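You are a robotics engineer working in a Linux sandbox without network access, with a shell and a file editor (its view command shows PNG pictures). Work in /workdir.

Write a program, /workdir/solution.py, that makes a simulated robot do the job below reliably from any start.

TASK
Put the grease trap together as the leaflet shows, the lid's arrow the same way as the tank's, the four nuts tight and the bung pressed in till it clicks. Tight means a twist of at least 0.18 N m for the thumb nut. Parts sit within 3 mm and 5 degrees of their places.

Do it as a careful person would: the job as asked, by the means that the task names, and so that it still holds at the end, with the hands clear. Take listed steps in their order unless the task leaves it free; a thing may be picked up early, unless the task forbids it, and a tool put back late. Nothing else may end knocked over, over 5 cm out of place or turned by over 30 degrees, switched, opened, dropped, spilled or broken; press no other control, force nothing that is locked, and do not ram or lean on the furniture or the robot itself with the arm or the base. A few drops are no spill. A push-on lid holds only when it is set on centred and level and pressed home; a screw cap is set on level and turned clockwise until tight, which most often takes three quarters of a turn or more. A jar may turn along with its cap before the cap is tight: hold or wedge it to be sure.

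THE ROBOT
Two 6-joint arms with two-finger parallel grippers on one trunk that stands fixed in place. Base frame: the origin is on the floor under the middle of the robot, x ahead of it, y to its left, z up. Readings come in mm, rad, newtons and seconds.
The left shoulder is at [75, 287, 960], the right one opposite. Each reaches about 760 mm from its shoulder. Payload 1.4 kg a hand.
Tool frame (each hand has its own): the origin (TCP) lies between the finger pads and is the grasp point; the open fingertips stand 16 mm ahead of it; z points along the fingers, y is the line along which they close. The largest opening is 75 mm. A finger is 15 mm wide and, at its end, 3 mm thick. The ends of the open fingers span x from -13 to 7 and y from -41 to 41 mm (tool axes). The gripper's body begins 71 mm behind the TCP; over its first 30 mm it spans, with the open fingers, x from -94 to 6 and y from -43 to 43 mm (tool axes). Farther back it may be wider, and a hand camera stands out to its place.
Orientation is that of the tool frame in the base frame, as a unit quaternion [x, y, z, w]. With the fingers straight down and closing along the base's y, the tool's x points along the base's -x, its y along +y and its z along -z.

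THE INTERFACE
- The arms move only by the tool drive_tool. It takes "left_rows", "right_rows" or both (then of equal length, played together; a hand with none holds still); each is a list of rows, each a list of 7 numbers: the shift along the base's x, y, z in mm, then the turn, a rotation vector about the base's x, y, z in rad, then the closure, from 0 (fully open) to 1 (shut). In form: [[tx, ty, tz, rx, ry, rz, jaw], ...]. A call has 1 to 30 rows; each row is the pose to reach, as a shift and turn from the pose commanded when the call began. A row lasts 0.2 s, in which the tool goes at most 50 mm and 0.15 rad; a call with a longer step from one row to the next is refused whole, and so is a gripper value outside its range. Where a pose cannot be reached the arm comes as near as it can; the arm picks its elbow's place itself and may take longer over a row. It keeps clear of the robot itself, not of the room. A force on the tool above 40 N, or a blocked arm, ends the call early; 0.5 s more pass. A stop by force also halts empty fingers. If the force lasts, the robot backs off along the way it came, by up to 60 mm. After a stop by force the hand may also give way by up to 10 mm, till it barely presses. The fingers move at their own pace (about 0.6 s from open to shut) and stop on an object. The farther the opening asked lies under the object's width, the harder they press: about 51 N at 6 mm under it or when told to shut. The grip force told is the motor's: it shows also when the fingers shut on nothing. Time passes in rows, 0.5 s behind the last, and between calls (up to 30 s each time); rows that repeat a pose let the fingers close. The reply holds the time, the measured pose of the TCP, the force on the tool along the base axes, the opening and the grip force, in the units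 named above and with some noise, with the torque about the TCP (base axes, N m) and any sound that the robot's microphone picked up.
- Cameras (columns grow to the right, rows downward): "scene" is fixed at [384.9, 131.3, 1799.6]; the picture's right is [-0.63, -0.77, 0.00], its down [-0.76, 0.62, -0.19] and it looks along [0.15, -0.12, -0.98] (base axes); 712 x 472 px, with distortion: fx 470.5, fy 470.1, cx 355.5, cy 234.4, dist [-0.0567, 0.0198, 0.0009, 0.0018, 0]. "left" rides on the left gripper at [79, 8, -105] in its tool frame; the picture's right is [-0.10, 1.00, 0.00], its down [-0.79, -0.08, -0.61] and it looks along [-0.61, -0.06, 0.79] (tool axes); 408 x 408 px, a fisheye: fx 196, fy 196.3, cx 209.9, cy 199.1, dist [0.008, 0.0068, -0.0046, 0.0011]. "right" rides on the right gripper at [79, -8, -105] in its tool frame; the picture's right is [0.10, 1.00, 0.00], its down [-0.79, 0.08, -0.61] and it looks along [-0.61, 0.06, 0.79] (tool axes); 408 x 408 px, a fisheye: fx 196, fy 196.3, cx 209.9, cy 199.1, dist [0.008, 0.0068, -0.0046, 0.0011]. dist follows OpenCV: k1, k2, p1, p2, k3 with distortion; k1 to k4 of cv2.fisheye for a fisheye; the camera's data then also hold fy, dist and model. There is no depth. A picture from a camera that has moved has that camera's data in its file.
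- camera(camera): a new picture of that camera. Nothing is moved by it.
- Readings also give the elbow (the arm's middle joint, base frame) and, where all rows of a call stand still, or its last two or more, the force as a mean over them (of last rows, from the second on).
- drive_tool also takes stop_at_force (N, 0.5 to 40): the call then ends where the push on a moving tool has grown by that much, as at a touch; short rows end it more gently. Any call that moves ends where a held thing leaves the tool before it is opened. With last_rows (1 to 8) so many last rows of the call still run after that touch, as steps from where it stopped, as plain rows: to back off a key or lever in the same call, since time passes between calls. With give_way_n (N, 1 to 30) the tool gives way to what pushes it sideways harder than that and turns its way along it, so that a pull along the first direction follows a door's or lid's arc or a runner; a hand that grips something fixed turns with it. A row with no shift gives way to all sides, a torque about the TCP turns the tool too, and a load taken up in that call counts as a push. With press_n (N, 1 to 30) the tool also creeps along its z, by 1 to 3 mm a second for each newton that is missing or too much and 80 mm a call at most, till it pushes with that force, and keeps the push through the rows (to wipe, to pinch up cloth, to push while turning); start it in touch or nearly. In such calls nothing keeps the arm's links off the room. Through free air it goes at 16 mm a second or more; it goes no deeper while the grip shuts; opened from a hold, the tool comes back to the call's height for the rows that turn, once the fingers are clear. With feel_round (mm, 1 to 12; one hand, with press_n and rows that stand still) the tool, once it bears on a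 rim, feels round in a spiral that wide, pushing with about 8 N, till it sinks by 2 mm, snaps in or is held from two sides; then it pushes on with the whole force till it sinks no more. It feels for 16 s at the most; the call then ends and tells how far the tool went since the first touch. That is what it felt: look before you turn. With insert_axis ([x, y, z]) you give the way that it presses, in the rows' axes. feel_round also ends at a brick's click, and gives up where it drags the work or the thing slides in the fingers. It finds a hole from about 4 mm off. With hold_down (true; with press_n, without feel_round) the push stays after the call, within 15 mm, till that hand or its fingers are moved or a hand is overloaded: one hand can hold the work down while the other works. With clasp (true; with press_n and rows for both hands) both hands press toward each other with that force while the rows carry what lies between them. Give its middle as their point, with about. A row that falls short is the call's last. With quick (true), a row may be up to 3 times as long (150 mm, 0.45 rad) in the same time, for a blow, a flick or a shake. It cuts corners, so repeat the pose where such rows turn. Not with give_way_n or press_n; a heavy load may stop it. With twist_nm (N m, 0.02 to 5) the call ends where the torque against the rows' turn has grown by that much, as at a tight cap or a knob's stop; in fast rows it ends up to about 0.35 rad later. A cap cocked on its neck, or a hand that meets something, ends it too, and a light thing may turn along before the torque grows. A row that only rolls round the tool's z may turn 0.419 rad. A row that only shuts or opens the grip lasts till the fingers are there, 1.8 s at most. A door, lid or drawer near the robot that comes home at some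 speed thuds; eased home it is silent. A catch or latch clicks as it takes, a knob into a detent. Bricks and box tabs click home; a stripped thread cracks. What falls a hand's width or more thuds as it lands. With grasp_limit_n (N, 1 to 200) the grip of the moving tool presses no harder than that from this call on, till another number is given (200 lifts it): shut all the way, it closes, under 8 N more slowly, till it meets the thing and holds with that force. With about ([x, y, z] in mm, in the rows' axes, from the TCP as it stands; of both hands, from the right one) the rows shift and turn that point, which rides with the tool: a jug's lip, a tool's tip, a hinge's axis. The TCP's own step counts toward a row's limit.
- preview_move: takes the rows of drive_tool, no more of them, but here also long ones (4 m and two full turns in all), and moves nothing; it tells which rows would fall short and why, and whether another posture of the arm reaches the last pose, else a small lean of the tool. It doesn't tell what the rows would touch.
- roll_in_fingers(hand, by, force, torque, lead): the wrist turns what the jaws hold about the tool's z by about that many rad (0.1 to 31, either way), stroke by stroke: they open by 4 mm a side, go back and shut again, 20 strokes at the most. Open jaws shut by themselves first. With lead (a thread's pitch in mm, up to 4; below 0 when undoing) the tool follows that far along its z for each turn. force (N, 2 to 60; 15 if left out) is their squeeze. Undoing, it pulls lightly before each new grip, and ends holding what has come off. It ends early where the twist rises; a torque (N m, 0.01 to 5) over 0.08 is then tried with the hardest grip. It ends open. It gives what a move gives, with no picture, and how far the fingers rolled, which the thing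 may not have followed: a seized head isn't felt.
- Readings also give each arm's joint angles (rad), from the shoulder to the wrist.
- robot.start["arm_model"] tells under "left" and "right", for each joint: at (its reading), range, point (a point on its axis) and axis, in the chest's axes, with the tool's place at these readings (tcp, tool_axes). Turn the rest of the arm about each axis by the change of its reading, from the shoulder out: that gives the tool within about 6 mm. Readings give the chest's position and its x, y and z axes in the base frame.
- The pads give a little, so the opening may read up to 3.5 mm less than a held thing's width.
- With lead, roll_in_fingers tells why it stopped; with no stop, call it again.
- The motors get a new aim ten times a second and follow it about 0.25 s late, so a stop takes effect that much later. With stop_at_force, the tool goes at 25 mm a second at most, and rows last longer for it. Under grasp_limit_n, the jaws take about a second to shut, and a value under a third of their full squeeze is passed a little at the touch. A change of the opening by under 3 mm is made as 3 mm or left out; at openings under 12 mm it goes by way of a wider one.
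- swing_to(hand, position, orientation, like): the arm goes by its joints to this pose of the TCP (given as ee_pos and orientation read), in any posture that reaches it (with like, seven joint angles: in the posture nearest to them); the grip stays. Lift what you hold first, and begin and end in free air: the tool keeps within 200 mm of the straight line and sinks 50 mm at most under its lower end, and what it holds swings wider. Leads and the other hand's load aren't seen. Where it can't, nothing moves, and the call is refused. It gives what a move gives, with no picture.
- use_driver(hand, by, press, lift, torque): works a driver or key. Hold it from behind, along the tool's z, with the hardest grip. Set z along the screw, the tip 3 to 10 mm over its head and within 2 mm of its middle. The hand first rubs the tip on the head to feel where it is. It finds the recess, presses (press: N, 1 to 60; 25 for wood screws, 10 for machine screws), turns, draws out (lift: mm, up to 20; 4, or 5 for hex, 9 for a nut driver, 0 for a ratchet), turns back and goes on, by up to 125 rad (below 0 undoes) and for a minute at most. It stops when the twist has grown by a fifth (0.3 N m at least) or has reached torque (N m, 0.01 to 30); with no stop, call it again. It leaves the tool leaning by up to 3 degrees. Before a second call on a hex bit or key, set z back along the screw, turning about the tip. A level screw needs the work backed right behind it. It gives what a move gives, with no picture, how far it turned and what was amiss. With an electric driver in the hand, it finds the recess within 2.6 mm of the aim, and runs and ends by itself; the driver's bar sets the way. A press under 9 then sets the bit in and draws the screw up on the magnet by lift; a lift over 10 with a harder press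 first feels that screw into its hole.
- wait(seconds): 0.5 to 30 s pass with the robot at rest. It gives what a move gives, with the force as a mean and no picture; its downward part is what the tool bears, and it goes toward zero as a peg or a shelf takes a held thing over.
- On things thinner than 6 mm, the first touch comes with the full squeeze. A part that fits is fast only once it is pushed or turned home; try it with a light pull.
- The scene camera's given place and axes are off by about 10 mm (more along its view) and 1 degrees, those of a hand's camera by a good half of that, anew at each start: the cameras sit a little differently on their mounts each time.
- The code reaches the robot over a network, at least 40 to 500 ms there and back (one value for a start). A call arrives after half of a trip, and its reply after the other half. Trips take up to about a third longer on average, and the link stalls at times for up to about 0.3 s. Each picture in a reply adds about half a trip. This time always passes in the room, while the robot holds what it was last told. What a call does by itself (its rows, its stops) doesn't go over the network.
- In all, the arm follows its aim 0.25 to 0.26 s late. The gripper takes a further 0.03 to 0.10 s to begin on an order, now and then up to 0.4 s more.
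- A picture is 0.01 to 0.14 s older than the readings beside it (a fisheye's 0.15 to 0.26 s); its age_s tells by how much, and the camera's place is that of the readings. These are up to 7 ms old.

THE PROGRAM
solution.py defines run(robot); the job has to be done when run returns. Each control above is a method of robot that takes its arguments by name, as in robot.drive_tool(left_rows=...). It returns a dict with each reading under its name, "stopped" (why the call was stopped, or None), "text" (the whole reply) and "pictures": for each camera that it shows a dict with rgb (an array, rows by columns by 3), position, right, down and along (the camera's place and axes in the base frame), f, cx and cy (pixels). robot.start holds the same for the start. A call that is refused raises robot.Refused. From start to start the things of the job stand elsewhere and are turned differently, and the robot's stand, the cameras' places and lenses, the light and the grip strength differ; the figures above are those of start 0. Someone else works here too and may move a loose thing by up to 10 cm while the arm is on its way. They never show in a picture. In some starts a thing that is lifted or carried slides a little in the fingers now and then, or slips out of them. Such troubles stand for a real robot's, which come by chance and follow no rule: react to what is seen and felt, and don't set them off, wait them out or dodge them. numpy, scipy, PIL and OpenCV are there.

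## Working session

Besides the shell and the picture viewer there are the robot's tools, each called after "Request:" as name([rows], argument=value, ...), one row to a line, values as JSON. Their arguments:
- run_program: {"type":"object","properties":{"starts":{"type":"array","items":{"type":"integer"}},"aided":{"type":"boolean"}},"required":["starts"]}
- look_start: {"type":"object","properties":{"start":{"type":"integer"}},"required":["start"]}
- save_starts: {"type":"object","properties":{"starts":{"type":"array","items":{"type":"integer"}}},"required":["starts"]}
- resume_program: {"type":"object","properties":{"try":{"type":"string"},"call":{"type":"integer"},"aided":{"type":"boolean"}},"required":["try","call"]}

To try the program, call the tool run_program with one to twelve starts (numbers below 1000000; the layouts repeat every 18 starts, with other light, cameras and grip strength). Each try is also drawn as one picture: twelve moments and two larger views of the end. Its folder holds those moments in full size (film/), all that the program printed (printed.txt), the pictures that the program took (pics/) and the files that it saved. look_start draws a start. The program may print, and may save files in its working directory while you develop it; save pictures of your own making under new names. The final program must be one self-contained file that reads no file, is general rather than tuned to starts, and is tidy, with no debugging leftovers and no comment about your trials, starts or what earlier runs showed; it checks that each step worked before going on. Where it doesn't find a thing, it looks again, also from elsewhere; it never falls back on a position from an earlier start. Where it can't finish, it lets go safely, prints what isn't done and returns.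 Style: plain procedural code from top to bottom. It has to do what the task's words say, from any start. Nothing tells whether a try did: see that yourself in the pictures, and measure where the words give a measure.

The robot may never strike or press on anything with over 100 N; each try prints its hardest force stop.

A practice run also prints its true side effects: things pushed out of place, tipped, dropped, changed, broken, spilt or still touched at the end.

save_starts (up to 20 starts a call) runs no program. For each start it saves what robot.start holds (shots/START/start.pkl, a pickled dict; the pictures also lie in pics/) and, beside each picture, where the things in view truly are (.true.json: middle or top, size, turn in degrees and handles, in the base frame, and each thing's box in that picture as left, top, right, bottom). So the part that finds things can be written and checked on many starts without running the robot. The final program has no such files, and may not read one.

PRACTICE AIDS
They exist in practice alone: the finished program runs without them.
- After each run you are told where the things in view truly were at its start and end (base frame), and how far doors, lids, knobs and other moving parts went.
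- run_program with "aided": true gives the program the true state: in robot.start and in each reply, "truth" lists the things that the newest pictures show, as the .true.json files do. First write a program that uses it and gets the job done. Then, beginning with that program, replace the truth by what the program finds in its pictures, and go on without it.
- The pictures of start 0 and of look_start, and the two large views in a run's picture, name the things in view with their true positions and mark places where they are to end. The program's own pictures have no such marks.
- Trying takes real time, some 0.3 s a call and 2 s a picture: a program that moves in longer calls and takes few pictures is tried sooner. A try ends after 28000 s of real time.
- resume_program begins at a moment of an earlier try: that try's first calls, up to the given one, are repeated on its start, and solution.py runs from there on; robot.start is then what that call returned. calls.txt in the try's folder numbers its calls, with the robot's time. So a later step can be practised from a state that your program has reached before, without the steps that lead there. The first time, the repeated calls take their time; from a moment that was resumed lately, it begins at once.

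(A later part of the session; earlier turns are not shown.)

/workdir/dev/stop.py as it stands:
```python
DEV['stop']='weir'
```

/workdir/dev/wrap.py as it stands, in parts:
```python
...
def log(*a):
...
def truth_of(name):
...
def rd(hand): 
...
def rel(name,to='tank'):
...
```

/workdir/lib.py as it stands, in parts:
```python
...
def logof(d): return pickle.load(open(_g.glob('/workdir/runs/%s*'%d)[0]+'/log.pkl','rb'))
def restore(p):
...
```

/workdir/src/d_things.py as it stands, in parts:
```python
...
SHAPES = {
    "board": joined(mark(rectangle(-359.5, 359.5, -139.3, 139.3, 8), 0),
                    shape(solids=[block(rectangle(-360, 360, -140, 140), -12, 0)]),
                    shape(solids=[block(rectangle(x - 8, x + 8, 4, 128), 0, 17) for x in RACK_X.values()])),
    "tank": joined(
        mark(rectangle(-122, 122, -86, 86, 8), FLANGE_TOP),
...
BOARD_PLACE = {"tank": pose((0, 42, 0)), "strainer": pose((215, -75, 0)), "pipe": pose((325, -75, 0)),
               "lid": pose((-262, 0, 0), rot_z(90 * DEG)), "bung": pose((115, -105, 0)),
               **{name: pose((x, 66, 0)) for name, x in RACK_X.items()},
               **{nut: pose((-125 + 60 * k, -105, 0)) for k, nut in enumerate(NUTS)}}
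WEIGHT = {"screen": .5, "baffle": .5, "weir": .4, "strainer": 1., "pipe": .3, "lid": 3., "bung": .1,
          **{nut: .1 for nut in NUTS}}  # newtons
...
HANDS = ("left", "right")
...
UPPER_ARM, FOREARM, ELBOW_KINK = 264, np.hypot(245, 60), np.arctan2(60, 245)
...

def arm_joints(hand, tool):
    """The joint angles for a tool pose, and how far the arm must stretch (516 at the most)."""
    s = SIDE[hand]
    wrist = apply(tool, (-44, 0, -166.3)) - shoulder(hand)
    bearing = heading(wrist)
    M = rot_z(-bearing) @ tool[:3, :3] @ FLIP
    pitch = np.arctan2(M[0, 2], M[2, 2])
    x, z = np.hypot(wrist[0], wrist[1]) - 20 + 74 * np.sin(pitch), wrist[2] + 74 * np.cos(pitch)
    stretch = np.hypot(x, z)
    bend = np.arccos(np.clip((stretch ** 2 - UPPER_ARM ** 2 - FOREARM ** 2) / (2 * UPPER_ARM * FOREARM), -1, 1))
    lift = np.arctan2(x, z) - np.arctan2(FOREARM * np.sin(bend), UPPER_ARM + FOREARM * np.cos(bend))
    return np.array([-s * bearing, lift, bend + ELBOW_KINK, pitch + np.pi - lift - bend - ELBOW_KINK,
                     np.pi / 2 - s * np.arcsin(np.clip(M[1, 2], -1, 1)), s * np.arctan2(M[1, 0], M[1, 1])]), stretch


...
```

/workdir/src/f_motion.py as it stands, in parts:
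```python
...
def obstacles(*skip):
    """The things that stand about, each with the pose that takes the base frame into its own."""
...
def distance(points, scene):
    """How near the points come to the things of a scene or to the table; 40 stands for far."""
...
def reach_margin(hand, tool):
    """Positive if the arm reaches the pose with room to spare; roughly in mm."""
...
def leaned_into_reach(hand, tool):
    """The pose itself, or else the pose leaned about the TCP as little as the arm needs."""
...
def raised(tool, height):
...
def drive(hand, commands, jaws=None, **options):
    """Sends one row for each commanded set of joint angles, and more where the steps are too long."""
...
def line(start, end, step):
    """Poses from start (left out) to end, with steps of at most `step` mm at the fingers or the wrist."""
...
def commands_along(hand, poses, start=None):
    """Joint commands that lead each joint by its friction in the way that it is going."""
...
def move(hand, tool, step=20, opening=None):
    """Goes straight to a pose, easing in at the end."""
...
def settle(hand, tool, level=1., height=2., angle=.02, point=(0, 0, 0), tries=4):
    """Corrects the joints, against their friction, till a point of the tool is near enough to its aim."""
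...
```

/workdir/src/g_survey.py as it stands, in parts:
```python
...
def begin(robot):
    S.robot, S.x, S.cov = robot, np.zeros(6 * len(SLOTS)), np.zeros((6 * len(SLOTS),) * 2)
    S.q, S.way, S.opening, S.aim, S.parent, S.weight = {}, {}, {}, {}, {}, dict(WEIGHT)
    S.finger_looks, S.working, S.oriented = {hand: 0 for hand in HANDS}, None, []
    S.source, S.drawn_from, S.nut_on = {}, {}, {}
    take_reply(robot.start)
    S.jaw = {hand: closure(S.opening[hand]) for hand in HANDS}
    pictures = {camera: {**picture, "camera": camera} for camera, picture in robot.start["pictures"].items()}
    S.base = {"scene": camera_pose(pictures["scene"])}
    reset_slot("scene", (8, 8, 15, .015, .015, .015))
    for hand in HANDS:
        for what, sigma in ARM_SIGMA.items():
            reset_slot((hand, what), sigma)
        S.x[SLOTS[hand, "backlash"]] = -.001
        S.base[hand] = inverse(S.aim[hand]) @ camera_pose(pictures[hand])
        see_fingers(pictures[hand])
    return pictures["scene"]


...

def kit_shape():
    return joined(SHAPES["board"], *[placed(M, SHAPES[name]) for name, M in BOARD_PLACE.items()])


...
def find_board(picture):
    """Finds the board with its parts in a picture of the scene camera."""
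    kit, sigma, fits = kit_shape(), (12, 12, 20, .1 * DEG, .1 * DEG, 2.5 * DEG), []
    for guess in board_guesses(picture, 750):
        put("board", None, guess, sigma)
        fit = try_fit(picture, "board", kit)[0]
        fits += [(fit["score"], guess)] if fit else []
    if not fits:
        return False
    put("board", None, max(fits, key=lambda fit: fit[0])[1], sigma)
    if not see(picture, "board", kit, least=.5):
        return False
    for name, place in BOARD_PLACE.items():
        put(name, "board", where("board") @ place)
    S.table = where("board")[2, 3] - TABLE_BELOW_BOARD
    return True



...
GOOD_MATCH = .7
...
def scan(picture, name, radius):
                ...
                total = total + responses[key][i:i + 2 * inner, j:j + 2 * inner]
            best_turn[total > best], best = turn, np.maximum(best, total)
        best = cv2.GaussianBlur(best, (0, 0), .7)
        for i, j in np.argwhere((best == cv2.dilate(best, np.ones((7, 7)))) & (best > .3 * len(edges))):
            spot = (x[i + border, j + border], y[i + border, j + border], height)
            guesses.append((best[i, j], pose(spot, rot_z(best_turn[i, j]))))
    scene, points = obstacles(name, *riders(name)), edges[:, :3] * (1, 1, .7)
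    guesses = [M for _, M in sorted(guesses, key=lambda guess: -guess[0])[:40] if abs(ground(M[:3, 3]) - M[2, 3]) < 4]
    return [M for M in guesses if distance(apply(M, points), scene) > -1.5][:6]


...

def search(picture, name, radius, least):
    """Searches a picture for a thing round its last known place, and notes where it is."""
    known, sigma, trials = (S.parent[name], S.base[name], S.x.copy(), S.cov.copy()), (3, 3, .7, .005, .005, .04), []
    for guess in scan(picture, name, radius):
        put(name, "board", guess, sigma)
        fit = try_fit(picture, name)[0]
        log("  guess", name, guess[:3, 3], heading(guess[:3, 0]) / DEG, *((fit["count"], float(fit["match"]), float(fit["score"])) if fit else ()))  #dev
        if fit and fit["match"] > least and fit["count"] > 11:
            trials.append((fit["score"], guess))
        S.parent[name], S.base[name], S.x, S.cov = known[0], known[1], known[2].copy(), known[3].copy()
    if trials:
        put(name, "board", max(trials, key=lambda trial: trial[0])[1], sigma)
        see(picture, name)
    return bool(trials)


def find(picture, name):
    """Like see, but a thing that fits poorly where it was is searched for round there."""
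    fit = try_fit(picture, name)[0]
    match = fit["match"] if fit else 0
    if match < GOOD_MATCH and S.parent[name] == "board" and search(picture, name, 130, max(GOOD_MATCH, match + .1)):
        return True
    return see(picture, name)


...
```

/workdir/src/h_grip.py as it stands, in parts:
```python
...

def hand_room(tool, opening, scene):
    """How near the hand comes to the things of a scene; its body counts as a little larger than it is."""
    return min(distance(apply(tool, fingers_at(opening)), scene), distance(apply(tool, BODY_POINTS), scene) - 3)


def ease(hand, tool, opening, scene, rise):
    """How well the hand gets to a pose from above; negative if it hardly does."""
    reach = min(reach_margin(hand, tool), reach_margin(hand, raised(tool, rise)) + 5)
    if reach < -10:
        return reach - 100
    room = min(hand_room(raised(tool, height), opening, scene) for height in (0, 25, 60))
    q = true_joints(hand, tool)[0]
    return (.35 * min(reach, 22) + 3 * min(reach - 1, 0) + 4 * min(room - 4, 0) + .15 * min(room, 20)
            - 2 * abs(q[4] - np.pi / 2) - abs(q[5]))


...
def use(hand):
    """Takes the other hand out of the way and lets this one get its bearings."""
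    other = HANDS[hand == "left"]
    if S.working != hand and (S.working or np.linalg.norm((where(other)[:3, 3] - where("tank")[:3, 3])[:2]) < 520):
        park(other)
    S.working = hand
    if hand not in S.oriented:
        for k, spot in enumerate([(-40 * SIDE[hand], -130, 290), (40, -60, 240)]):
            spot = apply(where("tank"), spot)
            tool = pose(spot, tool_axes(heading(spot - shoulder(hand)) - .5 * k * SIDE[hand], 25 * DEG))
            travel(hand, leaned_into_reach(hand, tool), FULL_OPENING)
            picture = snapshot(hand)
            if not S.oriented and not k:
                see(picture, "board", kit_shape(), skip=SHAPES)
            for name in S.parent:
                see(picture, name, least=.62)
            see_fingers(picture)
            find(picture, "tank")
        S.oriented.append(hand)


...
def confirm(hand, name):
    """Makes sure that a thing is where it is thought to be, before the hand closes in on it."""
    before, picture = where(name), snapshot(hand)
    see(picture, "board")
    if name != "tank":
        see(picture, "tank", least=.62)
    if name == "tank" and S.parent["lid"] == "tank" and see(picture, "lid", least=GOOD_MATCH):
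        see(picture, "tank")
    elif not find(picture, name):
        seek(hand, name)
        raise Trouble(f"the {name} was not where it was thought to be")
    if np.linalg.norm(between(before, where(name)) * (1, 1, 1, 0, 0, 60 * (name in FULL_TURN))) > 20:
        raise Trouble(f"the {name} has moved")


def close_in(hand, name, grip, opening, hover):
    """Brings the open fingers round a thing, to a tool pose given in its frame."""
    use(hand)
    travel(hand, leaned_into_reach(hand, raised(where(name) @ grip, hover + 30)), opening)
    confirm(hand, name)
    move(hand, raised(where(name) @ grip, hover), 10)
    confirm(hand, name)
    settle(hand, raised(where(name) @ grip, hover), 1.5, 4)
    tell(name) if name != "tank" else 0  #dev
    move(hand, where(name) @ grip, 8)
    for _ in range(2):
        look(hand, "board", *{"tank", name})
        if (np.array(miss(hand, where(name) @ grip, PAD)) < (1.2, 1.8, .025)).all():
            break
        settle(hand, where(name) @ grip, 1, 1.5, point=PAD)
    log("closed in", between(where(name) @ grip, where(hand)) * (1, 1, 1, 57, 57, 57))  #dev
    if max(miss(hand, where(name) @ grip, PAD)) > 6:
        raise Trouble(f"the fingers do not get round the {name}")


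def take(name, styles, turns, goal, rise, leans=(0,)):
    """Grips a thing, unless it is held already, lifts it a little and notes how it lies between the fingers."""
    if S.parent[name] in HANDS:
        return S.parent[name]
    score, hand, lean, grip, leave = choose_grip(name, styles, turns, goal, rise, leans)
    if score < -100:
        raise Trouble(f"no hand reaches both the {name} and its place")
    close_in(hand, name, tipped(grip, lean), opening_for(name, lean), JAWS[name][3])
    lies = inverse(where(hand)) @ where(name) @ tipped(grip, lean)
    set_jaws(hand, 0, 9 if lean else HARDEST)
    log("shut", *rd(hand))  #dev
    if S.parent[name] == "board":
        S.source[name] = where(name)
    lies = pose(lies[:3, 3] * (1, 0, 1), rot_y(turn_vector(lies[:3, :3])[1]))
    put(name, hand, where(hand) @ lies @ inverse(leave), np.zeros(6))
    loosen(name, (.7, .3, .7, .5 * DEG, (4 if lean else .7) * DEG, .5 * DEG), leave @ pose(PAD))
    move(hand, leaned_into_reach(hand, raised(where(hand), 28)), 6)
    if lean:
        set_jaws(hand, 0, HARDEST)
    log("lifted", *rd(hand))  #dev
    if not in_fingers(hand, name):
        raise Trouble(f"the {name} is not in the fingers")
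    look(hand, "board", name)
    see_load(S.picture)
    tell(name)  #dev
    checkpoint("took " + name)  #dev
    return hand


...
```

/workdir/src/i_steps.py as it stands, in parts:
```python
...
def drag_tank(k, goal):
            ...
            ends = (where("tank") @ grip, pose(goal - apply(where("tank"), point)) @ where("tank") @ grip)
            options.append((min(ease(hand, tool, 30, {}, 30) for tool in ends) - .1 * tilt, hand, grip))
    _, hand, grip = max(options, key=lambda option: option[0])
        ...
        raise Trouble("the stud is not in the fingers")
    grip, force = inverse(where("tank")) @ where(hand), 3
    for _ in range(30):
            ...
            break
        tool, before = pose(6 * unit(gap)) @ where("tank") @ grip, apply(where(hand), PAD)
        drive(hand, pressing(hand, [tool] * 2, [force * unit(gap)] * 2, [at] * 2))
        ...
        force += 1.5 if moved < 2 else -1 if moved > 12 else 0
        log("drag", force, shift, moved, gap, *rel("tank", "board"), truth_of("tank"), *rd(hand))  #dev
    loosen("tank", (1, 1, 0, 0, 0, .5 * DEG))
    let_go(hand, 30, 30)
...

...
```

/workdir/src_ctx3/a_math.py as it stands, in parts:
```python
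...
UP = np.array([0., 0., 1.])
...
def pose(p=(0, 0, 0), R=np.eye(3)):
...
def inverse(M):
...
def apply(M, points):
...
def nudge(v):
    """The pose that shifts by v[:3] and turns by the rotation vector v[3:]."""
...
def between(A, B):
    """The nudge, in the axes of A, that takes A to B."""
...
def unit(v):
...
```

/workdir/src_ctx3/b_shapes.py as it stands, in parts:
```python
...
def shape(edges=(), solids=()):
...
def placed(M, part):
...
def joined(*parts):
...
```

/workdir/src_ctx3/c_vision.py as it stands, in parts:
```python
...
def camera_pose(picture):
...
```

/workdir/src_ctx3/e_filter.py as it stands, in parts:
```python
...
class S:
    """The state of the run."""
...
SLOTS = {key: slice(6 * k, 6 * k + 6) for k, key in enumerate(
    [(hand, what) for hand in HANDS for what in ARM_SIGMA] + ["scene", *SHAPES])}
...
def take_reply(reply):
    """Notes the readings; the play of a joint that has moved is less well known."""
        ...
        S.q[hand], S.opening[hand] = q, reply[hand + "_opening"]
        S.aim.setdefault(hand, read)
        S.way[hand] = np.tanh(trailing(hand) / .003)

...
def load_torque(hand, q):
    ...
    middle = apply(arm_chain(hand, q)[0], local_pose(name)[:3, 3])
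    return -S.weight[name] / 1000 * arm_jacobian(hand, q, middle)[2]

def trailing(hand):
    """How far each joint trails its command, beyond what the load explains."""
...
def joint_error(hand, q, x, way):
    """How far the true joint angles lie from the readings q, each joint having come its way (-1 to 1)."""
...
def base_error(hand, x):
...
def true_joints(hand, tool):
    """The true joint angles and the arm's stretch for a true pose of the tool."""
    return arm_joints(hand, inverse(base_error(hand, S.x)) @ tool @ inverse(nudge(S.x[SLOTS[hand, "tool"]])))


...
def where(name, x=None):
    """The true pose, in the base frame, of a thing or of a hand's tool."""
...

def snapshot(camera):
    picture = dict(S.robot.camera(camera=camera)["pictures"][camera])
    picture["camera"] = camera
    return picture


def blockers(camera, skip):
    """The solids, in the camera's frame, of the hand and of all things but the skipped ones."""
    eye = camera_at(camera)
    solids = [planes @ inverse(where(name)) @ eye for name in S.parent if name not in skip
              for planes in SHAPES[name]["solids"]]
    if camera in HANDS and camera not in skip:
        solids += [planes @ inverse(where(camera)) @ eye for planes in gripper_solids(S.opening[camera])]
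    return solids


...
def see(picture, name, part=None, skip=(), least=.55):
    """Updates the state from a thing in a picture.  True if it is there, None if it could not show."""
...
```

View /workdir/v/a.png

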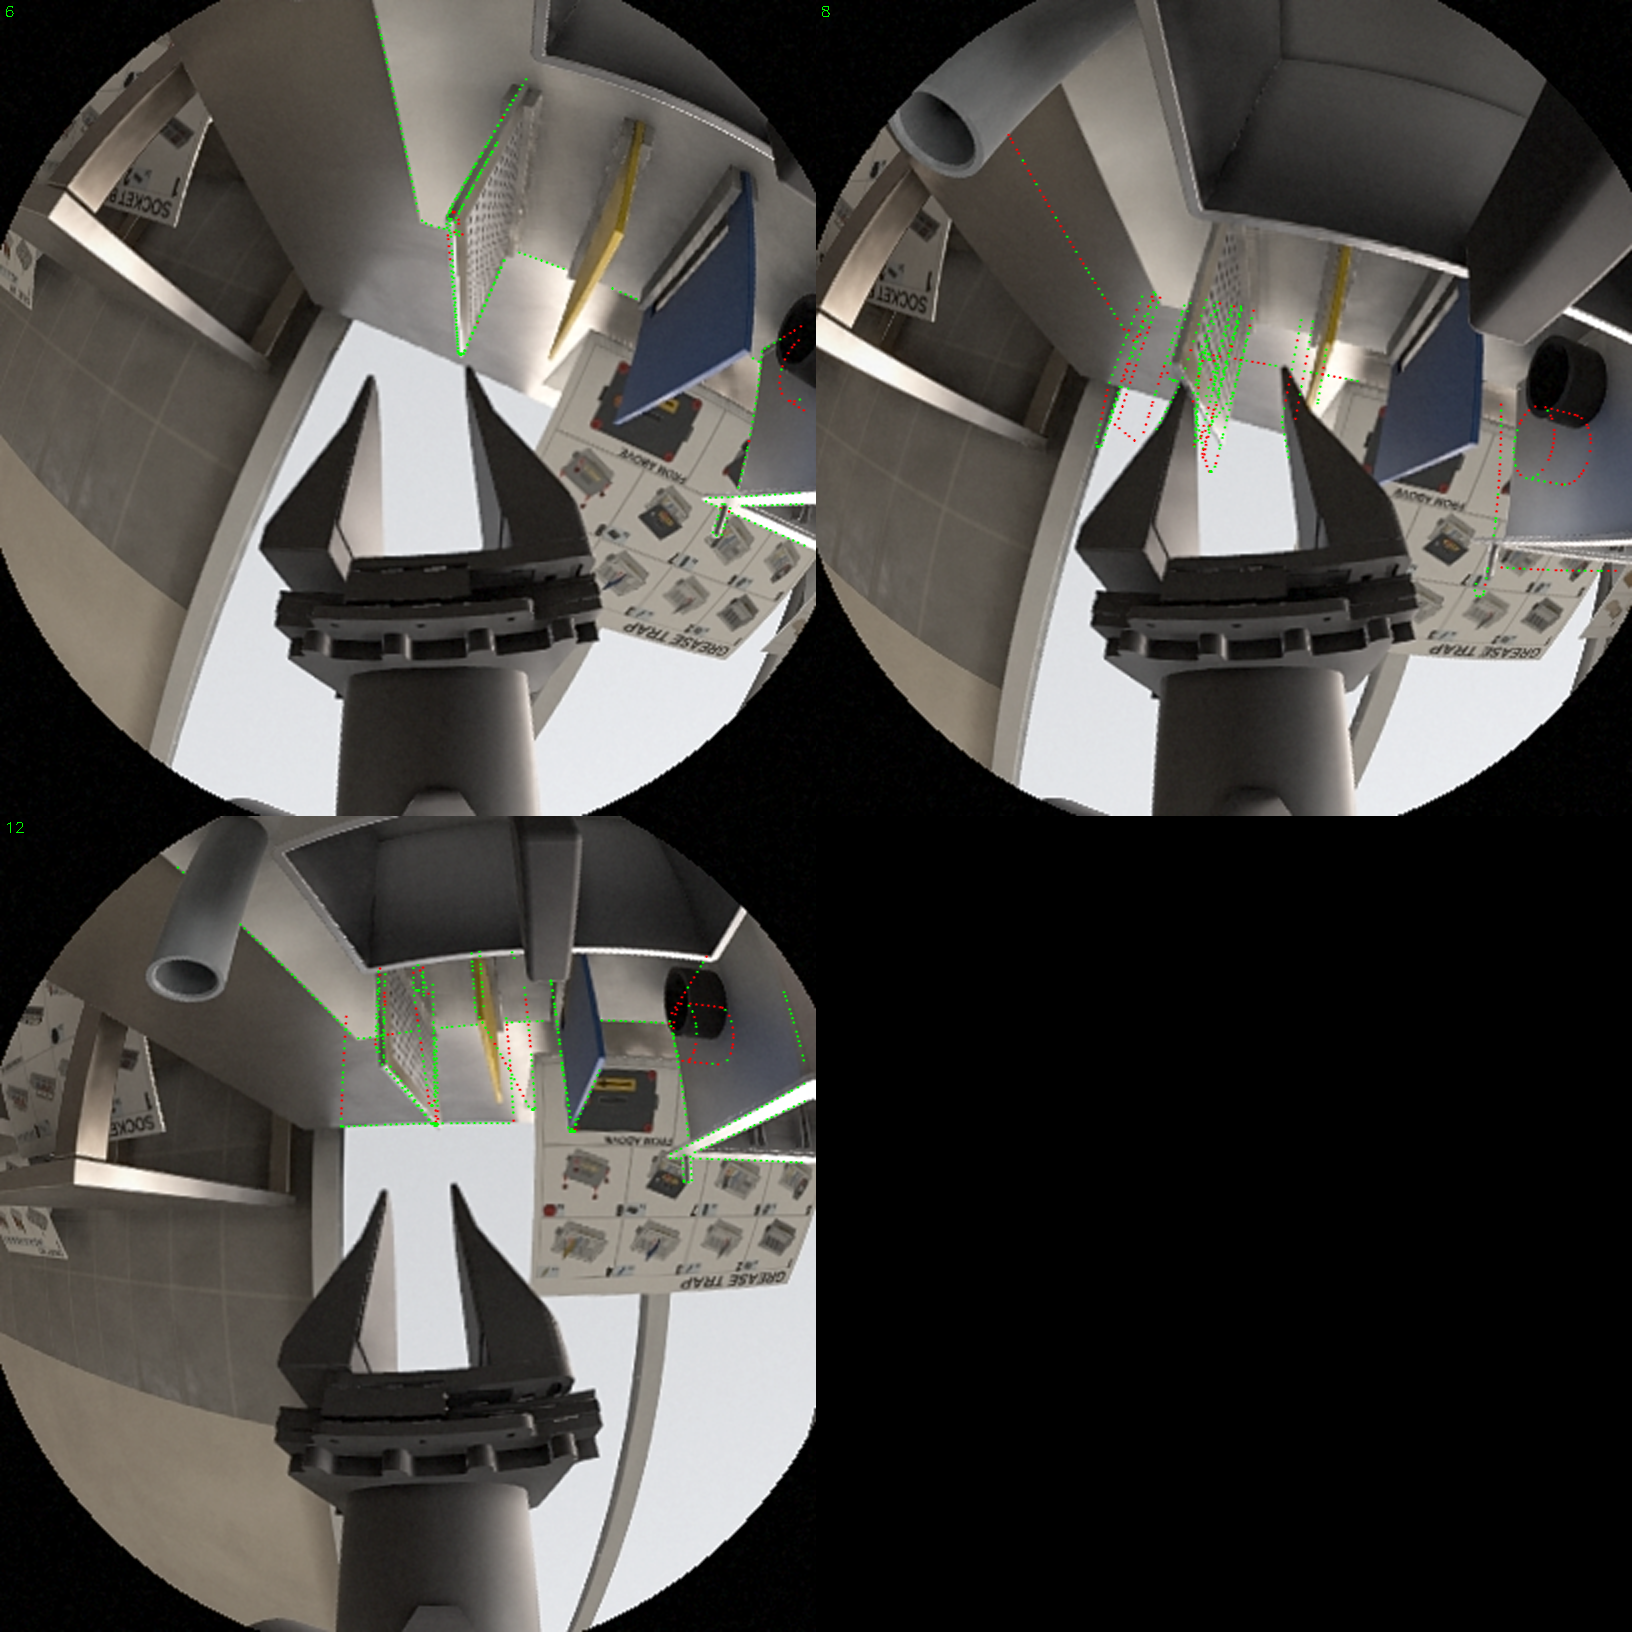

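```bash
cd /workdir; cat > s23.py <<'EOF'
from lib import *
import sys
np.set_printoptions(precision=1,suppress=True,linewidth=200)
L=logof(sys.argv[1]);C={c['n']:c for c in L['calls']}
for p in L['pics']:
    h=p['cam']
    if h=='scene': continue
    n=p['n']-1
    while n not in C and n>0: n-=1
    if n==0: continue
    r=C[n]['out'];T=pose(r[h+'_ee_pos'],Rotation.from_quat(r[h+'_orientation']).as_matrix())
    d=between(T,camera_pose(p['pic'])@inverse(p['state']['base'][h]))*(1,1,1,57,57,57)
    if np.linalg.norm(d[:3])>.8 or p['n']<14: print(p['n'],d,np.array(r[h+'_joint angles'])[3], r[h+'_contact_force'])
EOF
python3 s23.py 027_start14; python3 s23.py 027_start6; python3 - <<'EOF'
from lib import *
np.set_printoptions(precision=3,suppress=True,linewidth=200)
L=logof('027_start14');P={p['n']:p for p in L['pics']}
for n in (4,6,8,12):
    restore(P[n]);h='left';print(n,S.q[h],'err',joint_error(h,S.q[h],S.x,S.way[h]),'trail',trailing(h),where(h)[:3,3],S.aim[h][:3,3])
    print('   room',hand_room(where(h),S.opening[h],obstacles()))
EOF
```

```text
2 [ 0.9 -0.3  0.9 -0.1  0.   0. ] 1.747 [1.6, -0.8, 1.9]
4 [ 0.5  0.8  0.5 -0.   0.1  0.1] 1.396 [-5.7, -1.1, -1.5]
6 [ 1.2 -0.7  0.6  0.1 -0.  -0. ] 0.7 [-11.4, 1.6, -0.4]
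8 [-3.5 -6.2 -3.8  0.9 -0.6 -0.4] 0.37 [-1.9, 0.7, 0.6]
12 [ 1.6 -0.9  0.2 -0.   0.   0.1] 0.583 [2.0, -0.5, 0.0]
16 [ 1.5 -0.3  0.7 -0.1  0.  -0. ] 0.6 [1.6, -0.2, 1.2]
20 [ 1.2 -0.5  0.7  0.  -0.   0. ] 0.667 [3.4, -0.6, 0.9]
22 [ 1.2 -0.5  0.6 -0.  -0.  -0. ] 0.586 [-2.8, 0.0, -0.2]
26 [ 1.6 -0.9  0.5 -0.  -0.1 -0. ] 0.681 [-1.0, -0.2, -0.4]
28 [ 1.3 -1.   0.3 -0.  -0.   0. ] 0.75 [1.7, 0.4, 2.4]
32 [ 1.  -1.1  0.3 -0.1 -0.1 -0. ] 0.881 [-1.0, 1.3, 2.2]
37 [ 0.9 -1.1  0.1 -0.   0.  -0.1] 0.866 [-4.0, 0.8, -1.4]
45 [ 1.2 -1.1  0.3 -0.  -0.   0. ] 0.801 [-0.4, -0.2, -1.9]
47 [ 1.1 -1.2  0.1 -0.1 -0.   0.1] 1.843 [0.7, -0.9, 2.0]
48 [ 1.3 -1.1  0.1 -0.1  0.   0.1] 1.843 [0.7, -0.9, 2.0]
50 [ 1.3 -1.1  0.2  0.  -0.   0. ] 1.913 [0.7, -0.8, 2.8]
54 [ 1.6 -1.5  0.1 -0.  -0.   0. ] 1.904 [4.9, 0.6, 1.7]
56 [ 1.2 -1.1  0.3  0.  -0.   0. ] 1.909 [-1.0, -0.4, 1.0]
3 [ 0.8 -0.4 -1.1 -0.   0.1  0. ] 0.634 [-6.3, 5.2, -5.3]
5 [ 1.9 -0.9 -1.  -0.   0.1  0.1] 0.634 [-2.3, 1.0, -0.4]
7 [ 1.  -0.3 -0.4 -0.   0.   0. ] 0.915 [2.5, -1.7, 0.9]
9 [ 1.2 -0.4 -0.6 -0.   0.1 -0.1] 1.044 [4.2, -2.4, 0.2]
12 [ 1.2 -0.3 -0.8 -0.1  0.1 -0. ] 1.108 [-5.2, 2.6, -0.1]
17 [ 0.8 -0.3 -0.6  0.  -0.   0. ] 1.108 [-4.9, 3.5, -0.4]
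23 [ 1.  -0.3 -0.5 -0.   0.1 -0. ] 1.133 [8.9, -1.6, 0.5]
25 [ 1.  -0.2 -0.6 -0.  -0.   0.1] 1.15 [10.4, -0.6, 0.7]
27 [ 0.9 -0.1 -0.9 -0.   0.1  0.1] 1.157 [4.7, 3.4, -1.0]
29 [ 1.3 -0.2 -0.5  0.1  0.   0. ] 1.169 [12.1, -0.7, 1.0]
31 [ 1.1 -0.3 -0.8 -0.   0.1  0. ] 1.175 [11.5, 1.4, 0.8]
33 [ 1.2 -0.5 -0.3 -0.1  0.  -0. ] 1.203 [12.1, 0.8, 0.4]
35 [ 1.1 -0.1 -0.4 -0.1  0.1 -0. ] 1.194 [7.0, 3.6, -0.7]
37 [ 1.  -0.2 -0.4  0.   0.  -0. ] 1.269 [10.5, -0.2, 1.3]
39 [ 0.9 -0.2 -0.6 -0.   0.   0.1] 1.318 [11.5, 0.3, 1.2]
41 [ 1.1 -0.3 -0.5 -0.   0.1  0. ] 1.332 [8.9, 0.5, 1.4]
43 [ 0.9 -0.1 -0.5 -0.   0.1  0. ] 1.372 [11.2, 0.1, 0.5]
45 [ 0.8 -0.2 -0.4  0.   0.1 -0. ] 1.384 [10.8, -0.9, -0.7]
47 [ 1.2  0.1 -0.4 -0.   0.  -0. ] 1.395 [11.3, 0.9, 0.5]
49 [ 1.2 -0.1 -0.5 -0.   0.1  0.1] 1.41 [10.4, -0.9, 1.4]
51 [ 1.   0.4 -0.3 -0.1 -0.  -0. ] 1.442 [11.8, -3.4, 0.6]
53 [ 0.8  0.  -0.4  0.  -0.  -0. ] 1.447 [10.1, -3.7, -0.3]
55 [ 0.8 -0.  -0.3 -0.   0.   0.1] 1.45 [12.8, -2.2, 0.5]
57 [ 1.   0.2 -0.5  0.1  0.   0. ] 1.45 [12.0, -3.8, 0.2]
60 [ 1.   0.2 -0.4 -0.   0.1 -0. ] 1.363 [1.6, -0.9, -1.2]
65 [-0.6 -0.9  1.3 -0.2 -0.1 -0.3] 1.096 [-6.4, -0.9, -3.7]
67 [ 0.9  0.4  0.5  0.  -0.   0. ] 1.51 [1.9, -0.4, 2.2]
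73 [ 0.6  0.5  0.3 -0.1  0.1 -0.1] 1.393 [-1.0, -1.0, 0.9]
77 [ 0.8  0.1  0.9  0.1  0.1 -0.1] 1.101 [-8.9, -0.7, -1.6]
91 [ 0.6  0.8 -0.1 -0.1 -0.  -0.1] 1.082 [8.2, 5.1, 2.2]
129 [ 0.8  0.4  0.9  0.   0.2 -0.1] 0.99 [4.9, 2.9, 2.0]
134 [ 0.8  0.1  0.7  0.   0.1 -0.1] 1.044 [7.1, 4.8, 2.2]
135 [ 0.8  0.2  0.7  0.   0.1 -0.1] 1.044 [7.1, 4.8, 2.2]
4 [-0.106  0.372  1.396  1.065  1.335 -0.556] err [ 0.011 -0.053  0.    -0.006  0.007  0.032] trail [-0.006  0.014 -0.016  0.009 -0.01  -0.006] [453.415 311.201 994.974] [466.683 327.899 974.819]
   room 37
6 [0.147 1.102 0.7   0.627 1.942 1.056] err [-0.009 -0.003 -0.022 -0.031 -0.01   0.013] trail [ 0.006  0.018 -0.015 -0.009  0.014  0.013] [695.625 219.153 896.327] [709.895 226.685 879.635]
   room 27.82078523205155
8 [0.157 1.344 0.37  0.962 1.953 1.072] err [-0.018 -0.004 -0.012 -0.036 -0.012  0.006] trail [ 0.006  0.021 -0.035  0.025  0.006  0.008] [665.197 224.874 824.968] [673.201 226.442 814.778]
   room -1.4362937466019616
12 [0.309 1.103 0.583 0.899 2.273 0.846] err [-0.019 -0.003 -0.013 -0.037 -0.011  0.008] trail [ 0.004 -0.015  0.028 -0.018  0.01  -0.011] [645.324 189.891 913.805] [654.243 195.557 907.891]
   room 37
```

```bash
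cd /workdir; python3 - <<'EOF'
def sub(p,*pairs):
    s=open(p).read()
    for a,b in zip(pairs[::2],pairs[1::2]):
        assert a in s,(p,a); s=s.replace(a,b)
    open(p,'w').write(s)
open('sub.py','w').write('''def sub(p,*pairs):
    p='/workdir/src/'+p if '/' not in p else p
    s=open(p).read()
    for a,b in zip(pairs[::2],pairs[1::2]):
        assert a in s,(p,a); s=s.replace(a,b)
    open(p,'w').write(s)
''')
sub('src/d_things.py','def arm_joints(hand, tool):','def arm_joints(hand, tool, least_bend=0.):',
'''    bend = np.arccos(np.clip((stretch ** 2 - UPPER_ARM ** 2 - FOREARM ** 2) / (2 * UPPER_ARM * FOREARM), -1, 1))
''','''    cosine = (stretch ** 2 - UPPER_ARM ** 2 - FOREARM ** 2) / (2 * UPPER_ARM * FOREARM)
    bend = np.arccos(np.clip(cosine, -1, np.cos(least_bend)))
''')
sub('src/e_filter.py','''    return arm_joints(hand, inverse(base_error(hand, S.x)) @ tool @ inverse(nudge(S.x[SLOTS[hand, "tool"]])))
''','''    tool = inverse(base_error(hand, S.x)) @ tool @ inverse(nudge(S.x[SLOTS[hand, "tool"]]))
    return arm_joints(hand, tool, .26)
''','''        S.aim.setdefault(hand, read)
''','''        S.read[hand] = read
        S.aim.setdefault(hand, read)
''','''def snapshot(camera):
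    picture = dict(S.robot.camera(camera=camera)["pictures"][camera])
    picture["camera"] = camera
    return picture
''','''def snapshot(camera):
    """A picture; if a hand's camera has crept on since the last readings, another one after a pause."""
    for _ in range(3):
        picture = {**S.robot.camera(camera=camera)["pictures"][camera], "camera": camera}
        if camera == "scene":
            break
        mount = inverse(S.read[camera]) @ camera_pose(picture)
        crept = np.linalg.norm(between(S.mount[camera], mount) * (1, 1, 1, 200, 200, 200))
        S.mount[camera] = S.mount[camera] @ nudge(between(S.mount[camera], mount) * (.3 if crept < 2.5 else .05))
        if crept < 1.6:
            break
        log("crept", float(crept))  #dev
        take_reply(S.robot.wait(seconds=.5))
    return picture
''')
sub('src/g_survey.py','S.q, S.way, S.opening, S.aim, S.parent, S.weight = {}, {}, {}, {}, {}, dict(WEIGHT)','S.q, S.way, S.opening, S.aim, S.read, S.mount, S.parent = {}, {}, {}, {}, {}, {}, {}',
'S.base[hand] = inverse(S.aim[hand])','S.base[hand] = S.mount[hand] = inverse(S.aim[hand])',
'''def kit_shape():
    return joined(SHAPES["board"], *[placed(M, SHAPES[name]) for name, M in BOARD_PLACE.items()])
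''','''def kit_shape(places):
    return joined(SHAPES["board"], *[placed(M, SHAPES[name]) for name, M in places.items()])


def see_kit(picture):
    """Gets a camera's bearings from the board and all that stands on it, taken as one shape."""
    to_board = inverse(where("board"))
    places = {name: to_board @ where(name) for name in BOARD_PLACE if S.parent[name] not in HANDS}
    return see(picture, "board", kit_shape(places), skip=["board", *places], least=.6)
''','kit, sigma, fits = kit_shape(),','kit, sigma, fits = kit_shape(BOARD_PLACE),',
'distance(apply(M, points), scene) > -1.5]','distance(apply(M, points), scene) > 3]',
'''def search(picture, name, radius, least):
    """Searches a picture for a thing round its last known place, and notes where it is."""
''','''def search(picture, name, radius, rival=None):
    """Searches a picture for a thing round its last known place, and notes it where it fits better than the rival."""
    least, lowest = (max(GOOD_MATCH, rival["match"] + .1), rival["score"]) if rival else (GOOD_MATCH, 0)
''','if fit and fit["match"] > least and fit["count"] > 11:','if fit and fit["match"] > least and fit["score"] > lowest and fit["count"] > 11:',
'''    match = fit["match"] if fit else 0
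    if match < GOOD_MATCH and S.parent[name] == "board" and search(picture, name, 130, max(GOOD_MATCH, match + .1)):
''','''    if (not fit or fit["match"] < GOOD_MATCH) and S.parent[name] == "board" and search(picture, name, 130, fit):
''','''        see(picture, "board")
        if name != "tank":
            find(picture, "tank")
        if search(picture, name, 160 if shift else 300, GOOD_MATCH):
            return
''','''        see_kit(picture)
        if name != "tank":
            find(picture, "tank")
        if see(picture, name, least=GOOD_MATCH) or search(picture, name, 160 if shift else 300):
            return
''')
sub('src/e_filter.py','S.weight[name]','WEIGHT[name]')
sub('src/h_grip.py','''            if not S.oriented and not k:
                see(picture, "board", kit_shape(), skip=SHAPES)
''','''            see_kit(picture)
''','''def hand_room(''','''def backed(tool, height):
    """The tool drawn back along its fingers, in the upright plane between them, till it stands so much higher."""
    ahead = unit(np.cross(tool[:3, 1], UP))
    return pose(height * (UP + ahead * (ahead @ tool[:3, 2]) / min(tool[2, 2], -.7))) @ tool


def hand_room(''','''    reach = min(reach_margin(hand, tool), reach_margin(hand, raised(tool, rise)) + 5)
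''','''    reach = min(reach_margin(hand, tool), reach_margin(hand, raised(tool, rise)) + 3)
''','''    before, picture = where(name), snapshot(hand)
    see(picture, "board")
    if name != "tank":
        see(picture, "tank", least=.62)
''','''    picture = snapshot(hand)
    if not see(picture, "board", least=GOOD_MATCH):
        see_kit(picture)
    if name != "tank":
        see(picture, "tank", least=GOOD_MATCH)
    before = where(name)
''','''leaned_into_reach(hand, raised(where(name) @ grip, hover + 30))''','''leaned_into_reach(hand, raised(backed(where(name) @ grip, hover), 30))''',
'''    move(hand, raised(where(name) @ grip, hover), 10)''','''    move(hand, backed(where(name) @ grip, hover), 10)''',
'''settle(hand, raised(where(name) @ grip, hover), 1.5, 4)''','''settle(hand, backed(where(name) @ grip, hover), 1.5, 4)''',
'''    move(hand, leaned_into_reach(hand, raised(where(hand), 28)), 6)
''','''    lifted = raised(where(hand), 20)
    drive(hand, commands_along(hand, line(where(hand), lifted, 6) + line(lifted, backed(lifted, 12), 6)))
''')
sub('src/i_steps.py','grip, force = inverse(where("tank")) @ where(hand), 3','grip, force = inverse(where("tank")) @ where(hand), 5','pose(6 * unit(gap))','pose(8 * unit(gap))','*rel("tank", "board"), truth_of("tank"), *rd(hand))','*rel("tank", "board"), [truth_of("tank")[k] for k in ("centre", "yaw", "tilt")], *rd(hand))')
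EOF
python3 s22.py | grep -A1 "screen\|weir" | head -24;  python3 build.py dev/stop.py
```

```text
plan screen -22.64 left -24.00 [  0. -15.  70.] 35.00 leave reach/room [178, 142] 9.60
     reach 2 -5 room 9.4 t=1.4
--
plan weir -11.05 left -21.00 [  0. -15.  44.] 20.00 leave reach/room [90, 52] 11.10
     reach 8 1 room 10.0 t=2.1
--
plan screen -15.29 left -21.00 [  0. -15.  62.] 35.00 leave reach/room [169, 152] 5.60
     reach 4 -3 room 4.8 t=1.4
--
plan weir -6.70 left -12.00 [  0. -15.  59.] 30.00 leave reach/room [124, 80] 8.80
     reach 6 -3 room 5.2 t=2.0
--
plan screen -6.09 left -15.00 [  0. -15.  62.] 35.00 leave reach/room [158, 162] 5.60
     reach 3 -5 room 8.0 t=1.4
--
plan weir 1.90 left -9.00 [  0. -15.  44.] 25.00 leave reach/room [127, 86] 6.30
     reach 4 -4 room 3.6 t=2.1
--
plan screen -5.38 left -12.00 [  0. -15.  70.] 40.00 leave reach/room [169, 154] 7.20
     reach 2 -6 room 5.2 t=1.4
--
plan weir -0.82 left -9.00 [  0. -15.  59.] 30.00 leave reach/room [121, 78] 8.80
     reach 7 -1 room 6.8 t=2.1
--
```

Request:
run_program(starts=[14,6], aided=true)

```text
start 14: the program ran to its end; ended at 93 s after 58 calls; force stops 0; side effects: none; picture: runs/028_start14/film.png
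truly, at the start (base frame, mm): grease trap tank middle [472.0, 393.0, 818.0], turned -37.0 degrees; perforated screen middle [719.0, 240.0, 797.0], turned -37.0 degrees; arched baffle middle [638.0, 299.0, 798.0], turned -37.0 degrees; low weir middle [679.0, 270.0, 788.0], turned -37.0 degrees; crumb strainer middle [575.0, 171.0, 798.0], turned 53.0 degrees; outlet pipe middle [663.0, 106.0, 792.0], turned -37.0 degrees; trap lid middle [236.0, 516.0, 768.0], turned 53.0 degrees; thumb nut middle [284.0, 350.0, 761.0], turned -37.0 degrees; thumb nut middle [332.0, 314.0, 761.0], turned -37.0 degrees; thumb nut middle [380.0, 278.0, 761.0], turned -37.0 degrees; thumb nut middle [428.0, 242.0, 761.0], turned -37.0 degrees; inspection bung middle [476.0, 207.0, 765.0], turned -37.0 degrees; white parts board middle [447.0, 360.0, 754.0], turned -37.0 degrees
truly, at the end (base frame, mm): grease trap tank middle [472.0, 393.0, 818.0], turned -37.0 degrees; perforated screen middle [718.0, 239.0, 797.0], turned -37.0 degrees; arched baffle middle [638.0, 299.0, 798.0], turned -37.0 degrees; low weir middle [677.0, 271.0, 788.0], turned -37.0 degrees; crumb strainer middle [574.0, 171.0, 798.0], turned 53.0 degrees; outlet pipe middle [663.0, 106.0, 792.0], turned -37.0 degrees; trap lid middle [236.0, 516.0, 768.0], turned 53.0 degrees; thumb nut middle [284.0, 350.0, 761.0], turned -37.0 degrees; thumb nut middle [332.0, 314.0, 761.0], turned -37.0 degrees; thumb nut middle [380.0, 278.0, 761.0], turned -37.0 degrees; thumb nut middle [428.0, 242.0, 761.0], turned -37.0 degrees; inspection bung middle [476.0, 207.0, 765.0], turned -37.0 degrees; white parts board middle [447.0, 360.0, 754.0], turned -37.0 degrees; tart middle [200.0, 741.0, 754.0], turned -168.0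 degrees; grease trap leaflet middle [646.0, 622.0, 873.0], turned -40.0 degrees
screen: the fingers do not get round the screen
screen: the screen has moved
screen: the screen has moved
screen: the left arm was stopped: stopped in row 7 (left hand): the held thing left the tool; the commanded pose is now the measured one
screen: the left arm was stopped: stopped in row 5 (left hand): the held thing left the tool; the commanded pose is now the measured one
Not done: screen, baffle, weir, strainer, pipe, lid, far left nut, sliding the tank's left end back, far right nut, sliding the tank's right end back, near right nut, near left nut, bung

start 6: the program ran to its end; ended at 231 s after 162 calls; force stops 0; side effects: none; picture: runs/028_start6/film.png
truly, at the start (base frame, mm): grease trap tank middle [584.0, -67.0, 818.0], turned -95.0 degrees; perforated screen middle [583.0, -358.0, 797.0], turned -95.0 degrees; arched baffle middle [592.0, -258.0, 798.0], turned -95.0 degrees; low weir middle [588.0, -308.0, 788.0], turned -95.0 degrees; crumb strainer middle [449.0, -271.0, 798.0], turned -5.0 degrees; outlet pipe middle [440.0, -381.0, 792.0], turned -95.0 degrees; trap lid middle [564.0, 198.0, 768.0], turned -5.0 degrees; thumb nut middle [448.0, 70.0, 761.0], turned -95.0 degrees; thumb nut middle [443.0, 10.0, 761.0], turned -95.0 degrees; thumb nut middle [438.0, -50.0, 761.0], turned -95.0 degrees; thumb nut middle [433.0, -109.0, 761.0], turned -95.0 degrees; inspection bung middle [428.0, -169.0, 765.0], turned -95.0 degrees; white parts board middle [542.0, -63.0, 754.0], turned -95.0 degrees
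truly, at the end (base frame, mm): grease trap tank middle [550.0, -57.0, 818.0], turned -76.0 degrees; perforated screen middle [576.0, -359.0, 797.0], turned -95.0 degrees; arched baffle middle [592.0, -258.0, 798.0], turned -95.0 degrees; low weir middle [587.0, -308.0, 788.0], turned -95.0 degrees; crumb strainer middle [449.0, -271.0, 798.0], turned -5.0 degrees; outlet pipe middle [440.0, -381.0, 792.0], turned -95.0 degrees; trap lid middle [564.0, 198.0, 768.0], turned -5.0 degrees; thumb nut middle [448.0, 70.0, 761.0], turned -95.0 degrees; thumb nut middle [443.0, 10.0, 761.0], turned -95.0 degrees; thumb nut middle [438.0, -50.0, 761.0], turned -95.0 degrees; thumb nut middle [433.0, -109.0, 761.0], turned -95.0 degrees; inspection bung middle [427.0, -169.0, 765.0], turned -95.0 degrees
screen: the screen does not slide into its slot
screen: the screen does not slide into its slot
screen: the screen does not slide into its slot
screen: the screen does not slide into its slot
screen: the screen does not slide into its slot
Not done: screen, baffle, weir, strainer, pipe, lid, far left nut, sliding the tank's left end back, far right nut, sliding the tank's right end back, near right nut, near left nut, bung
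```

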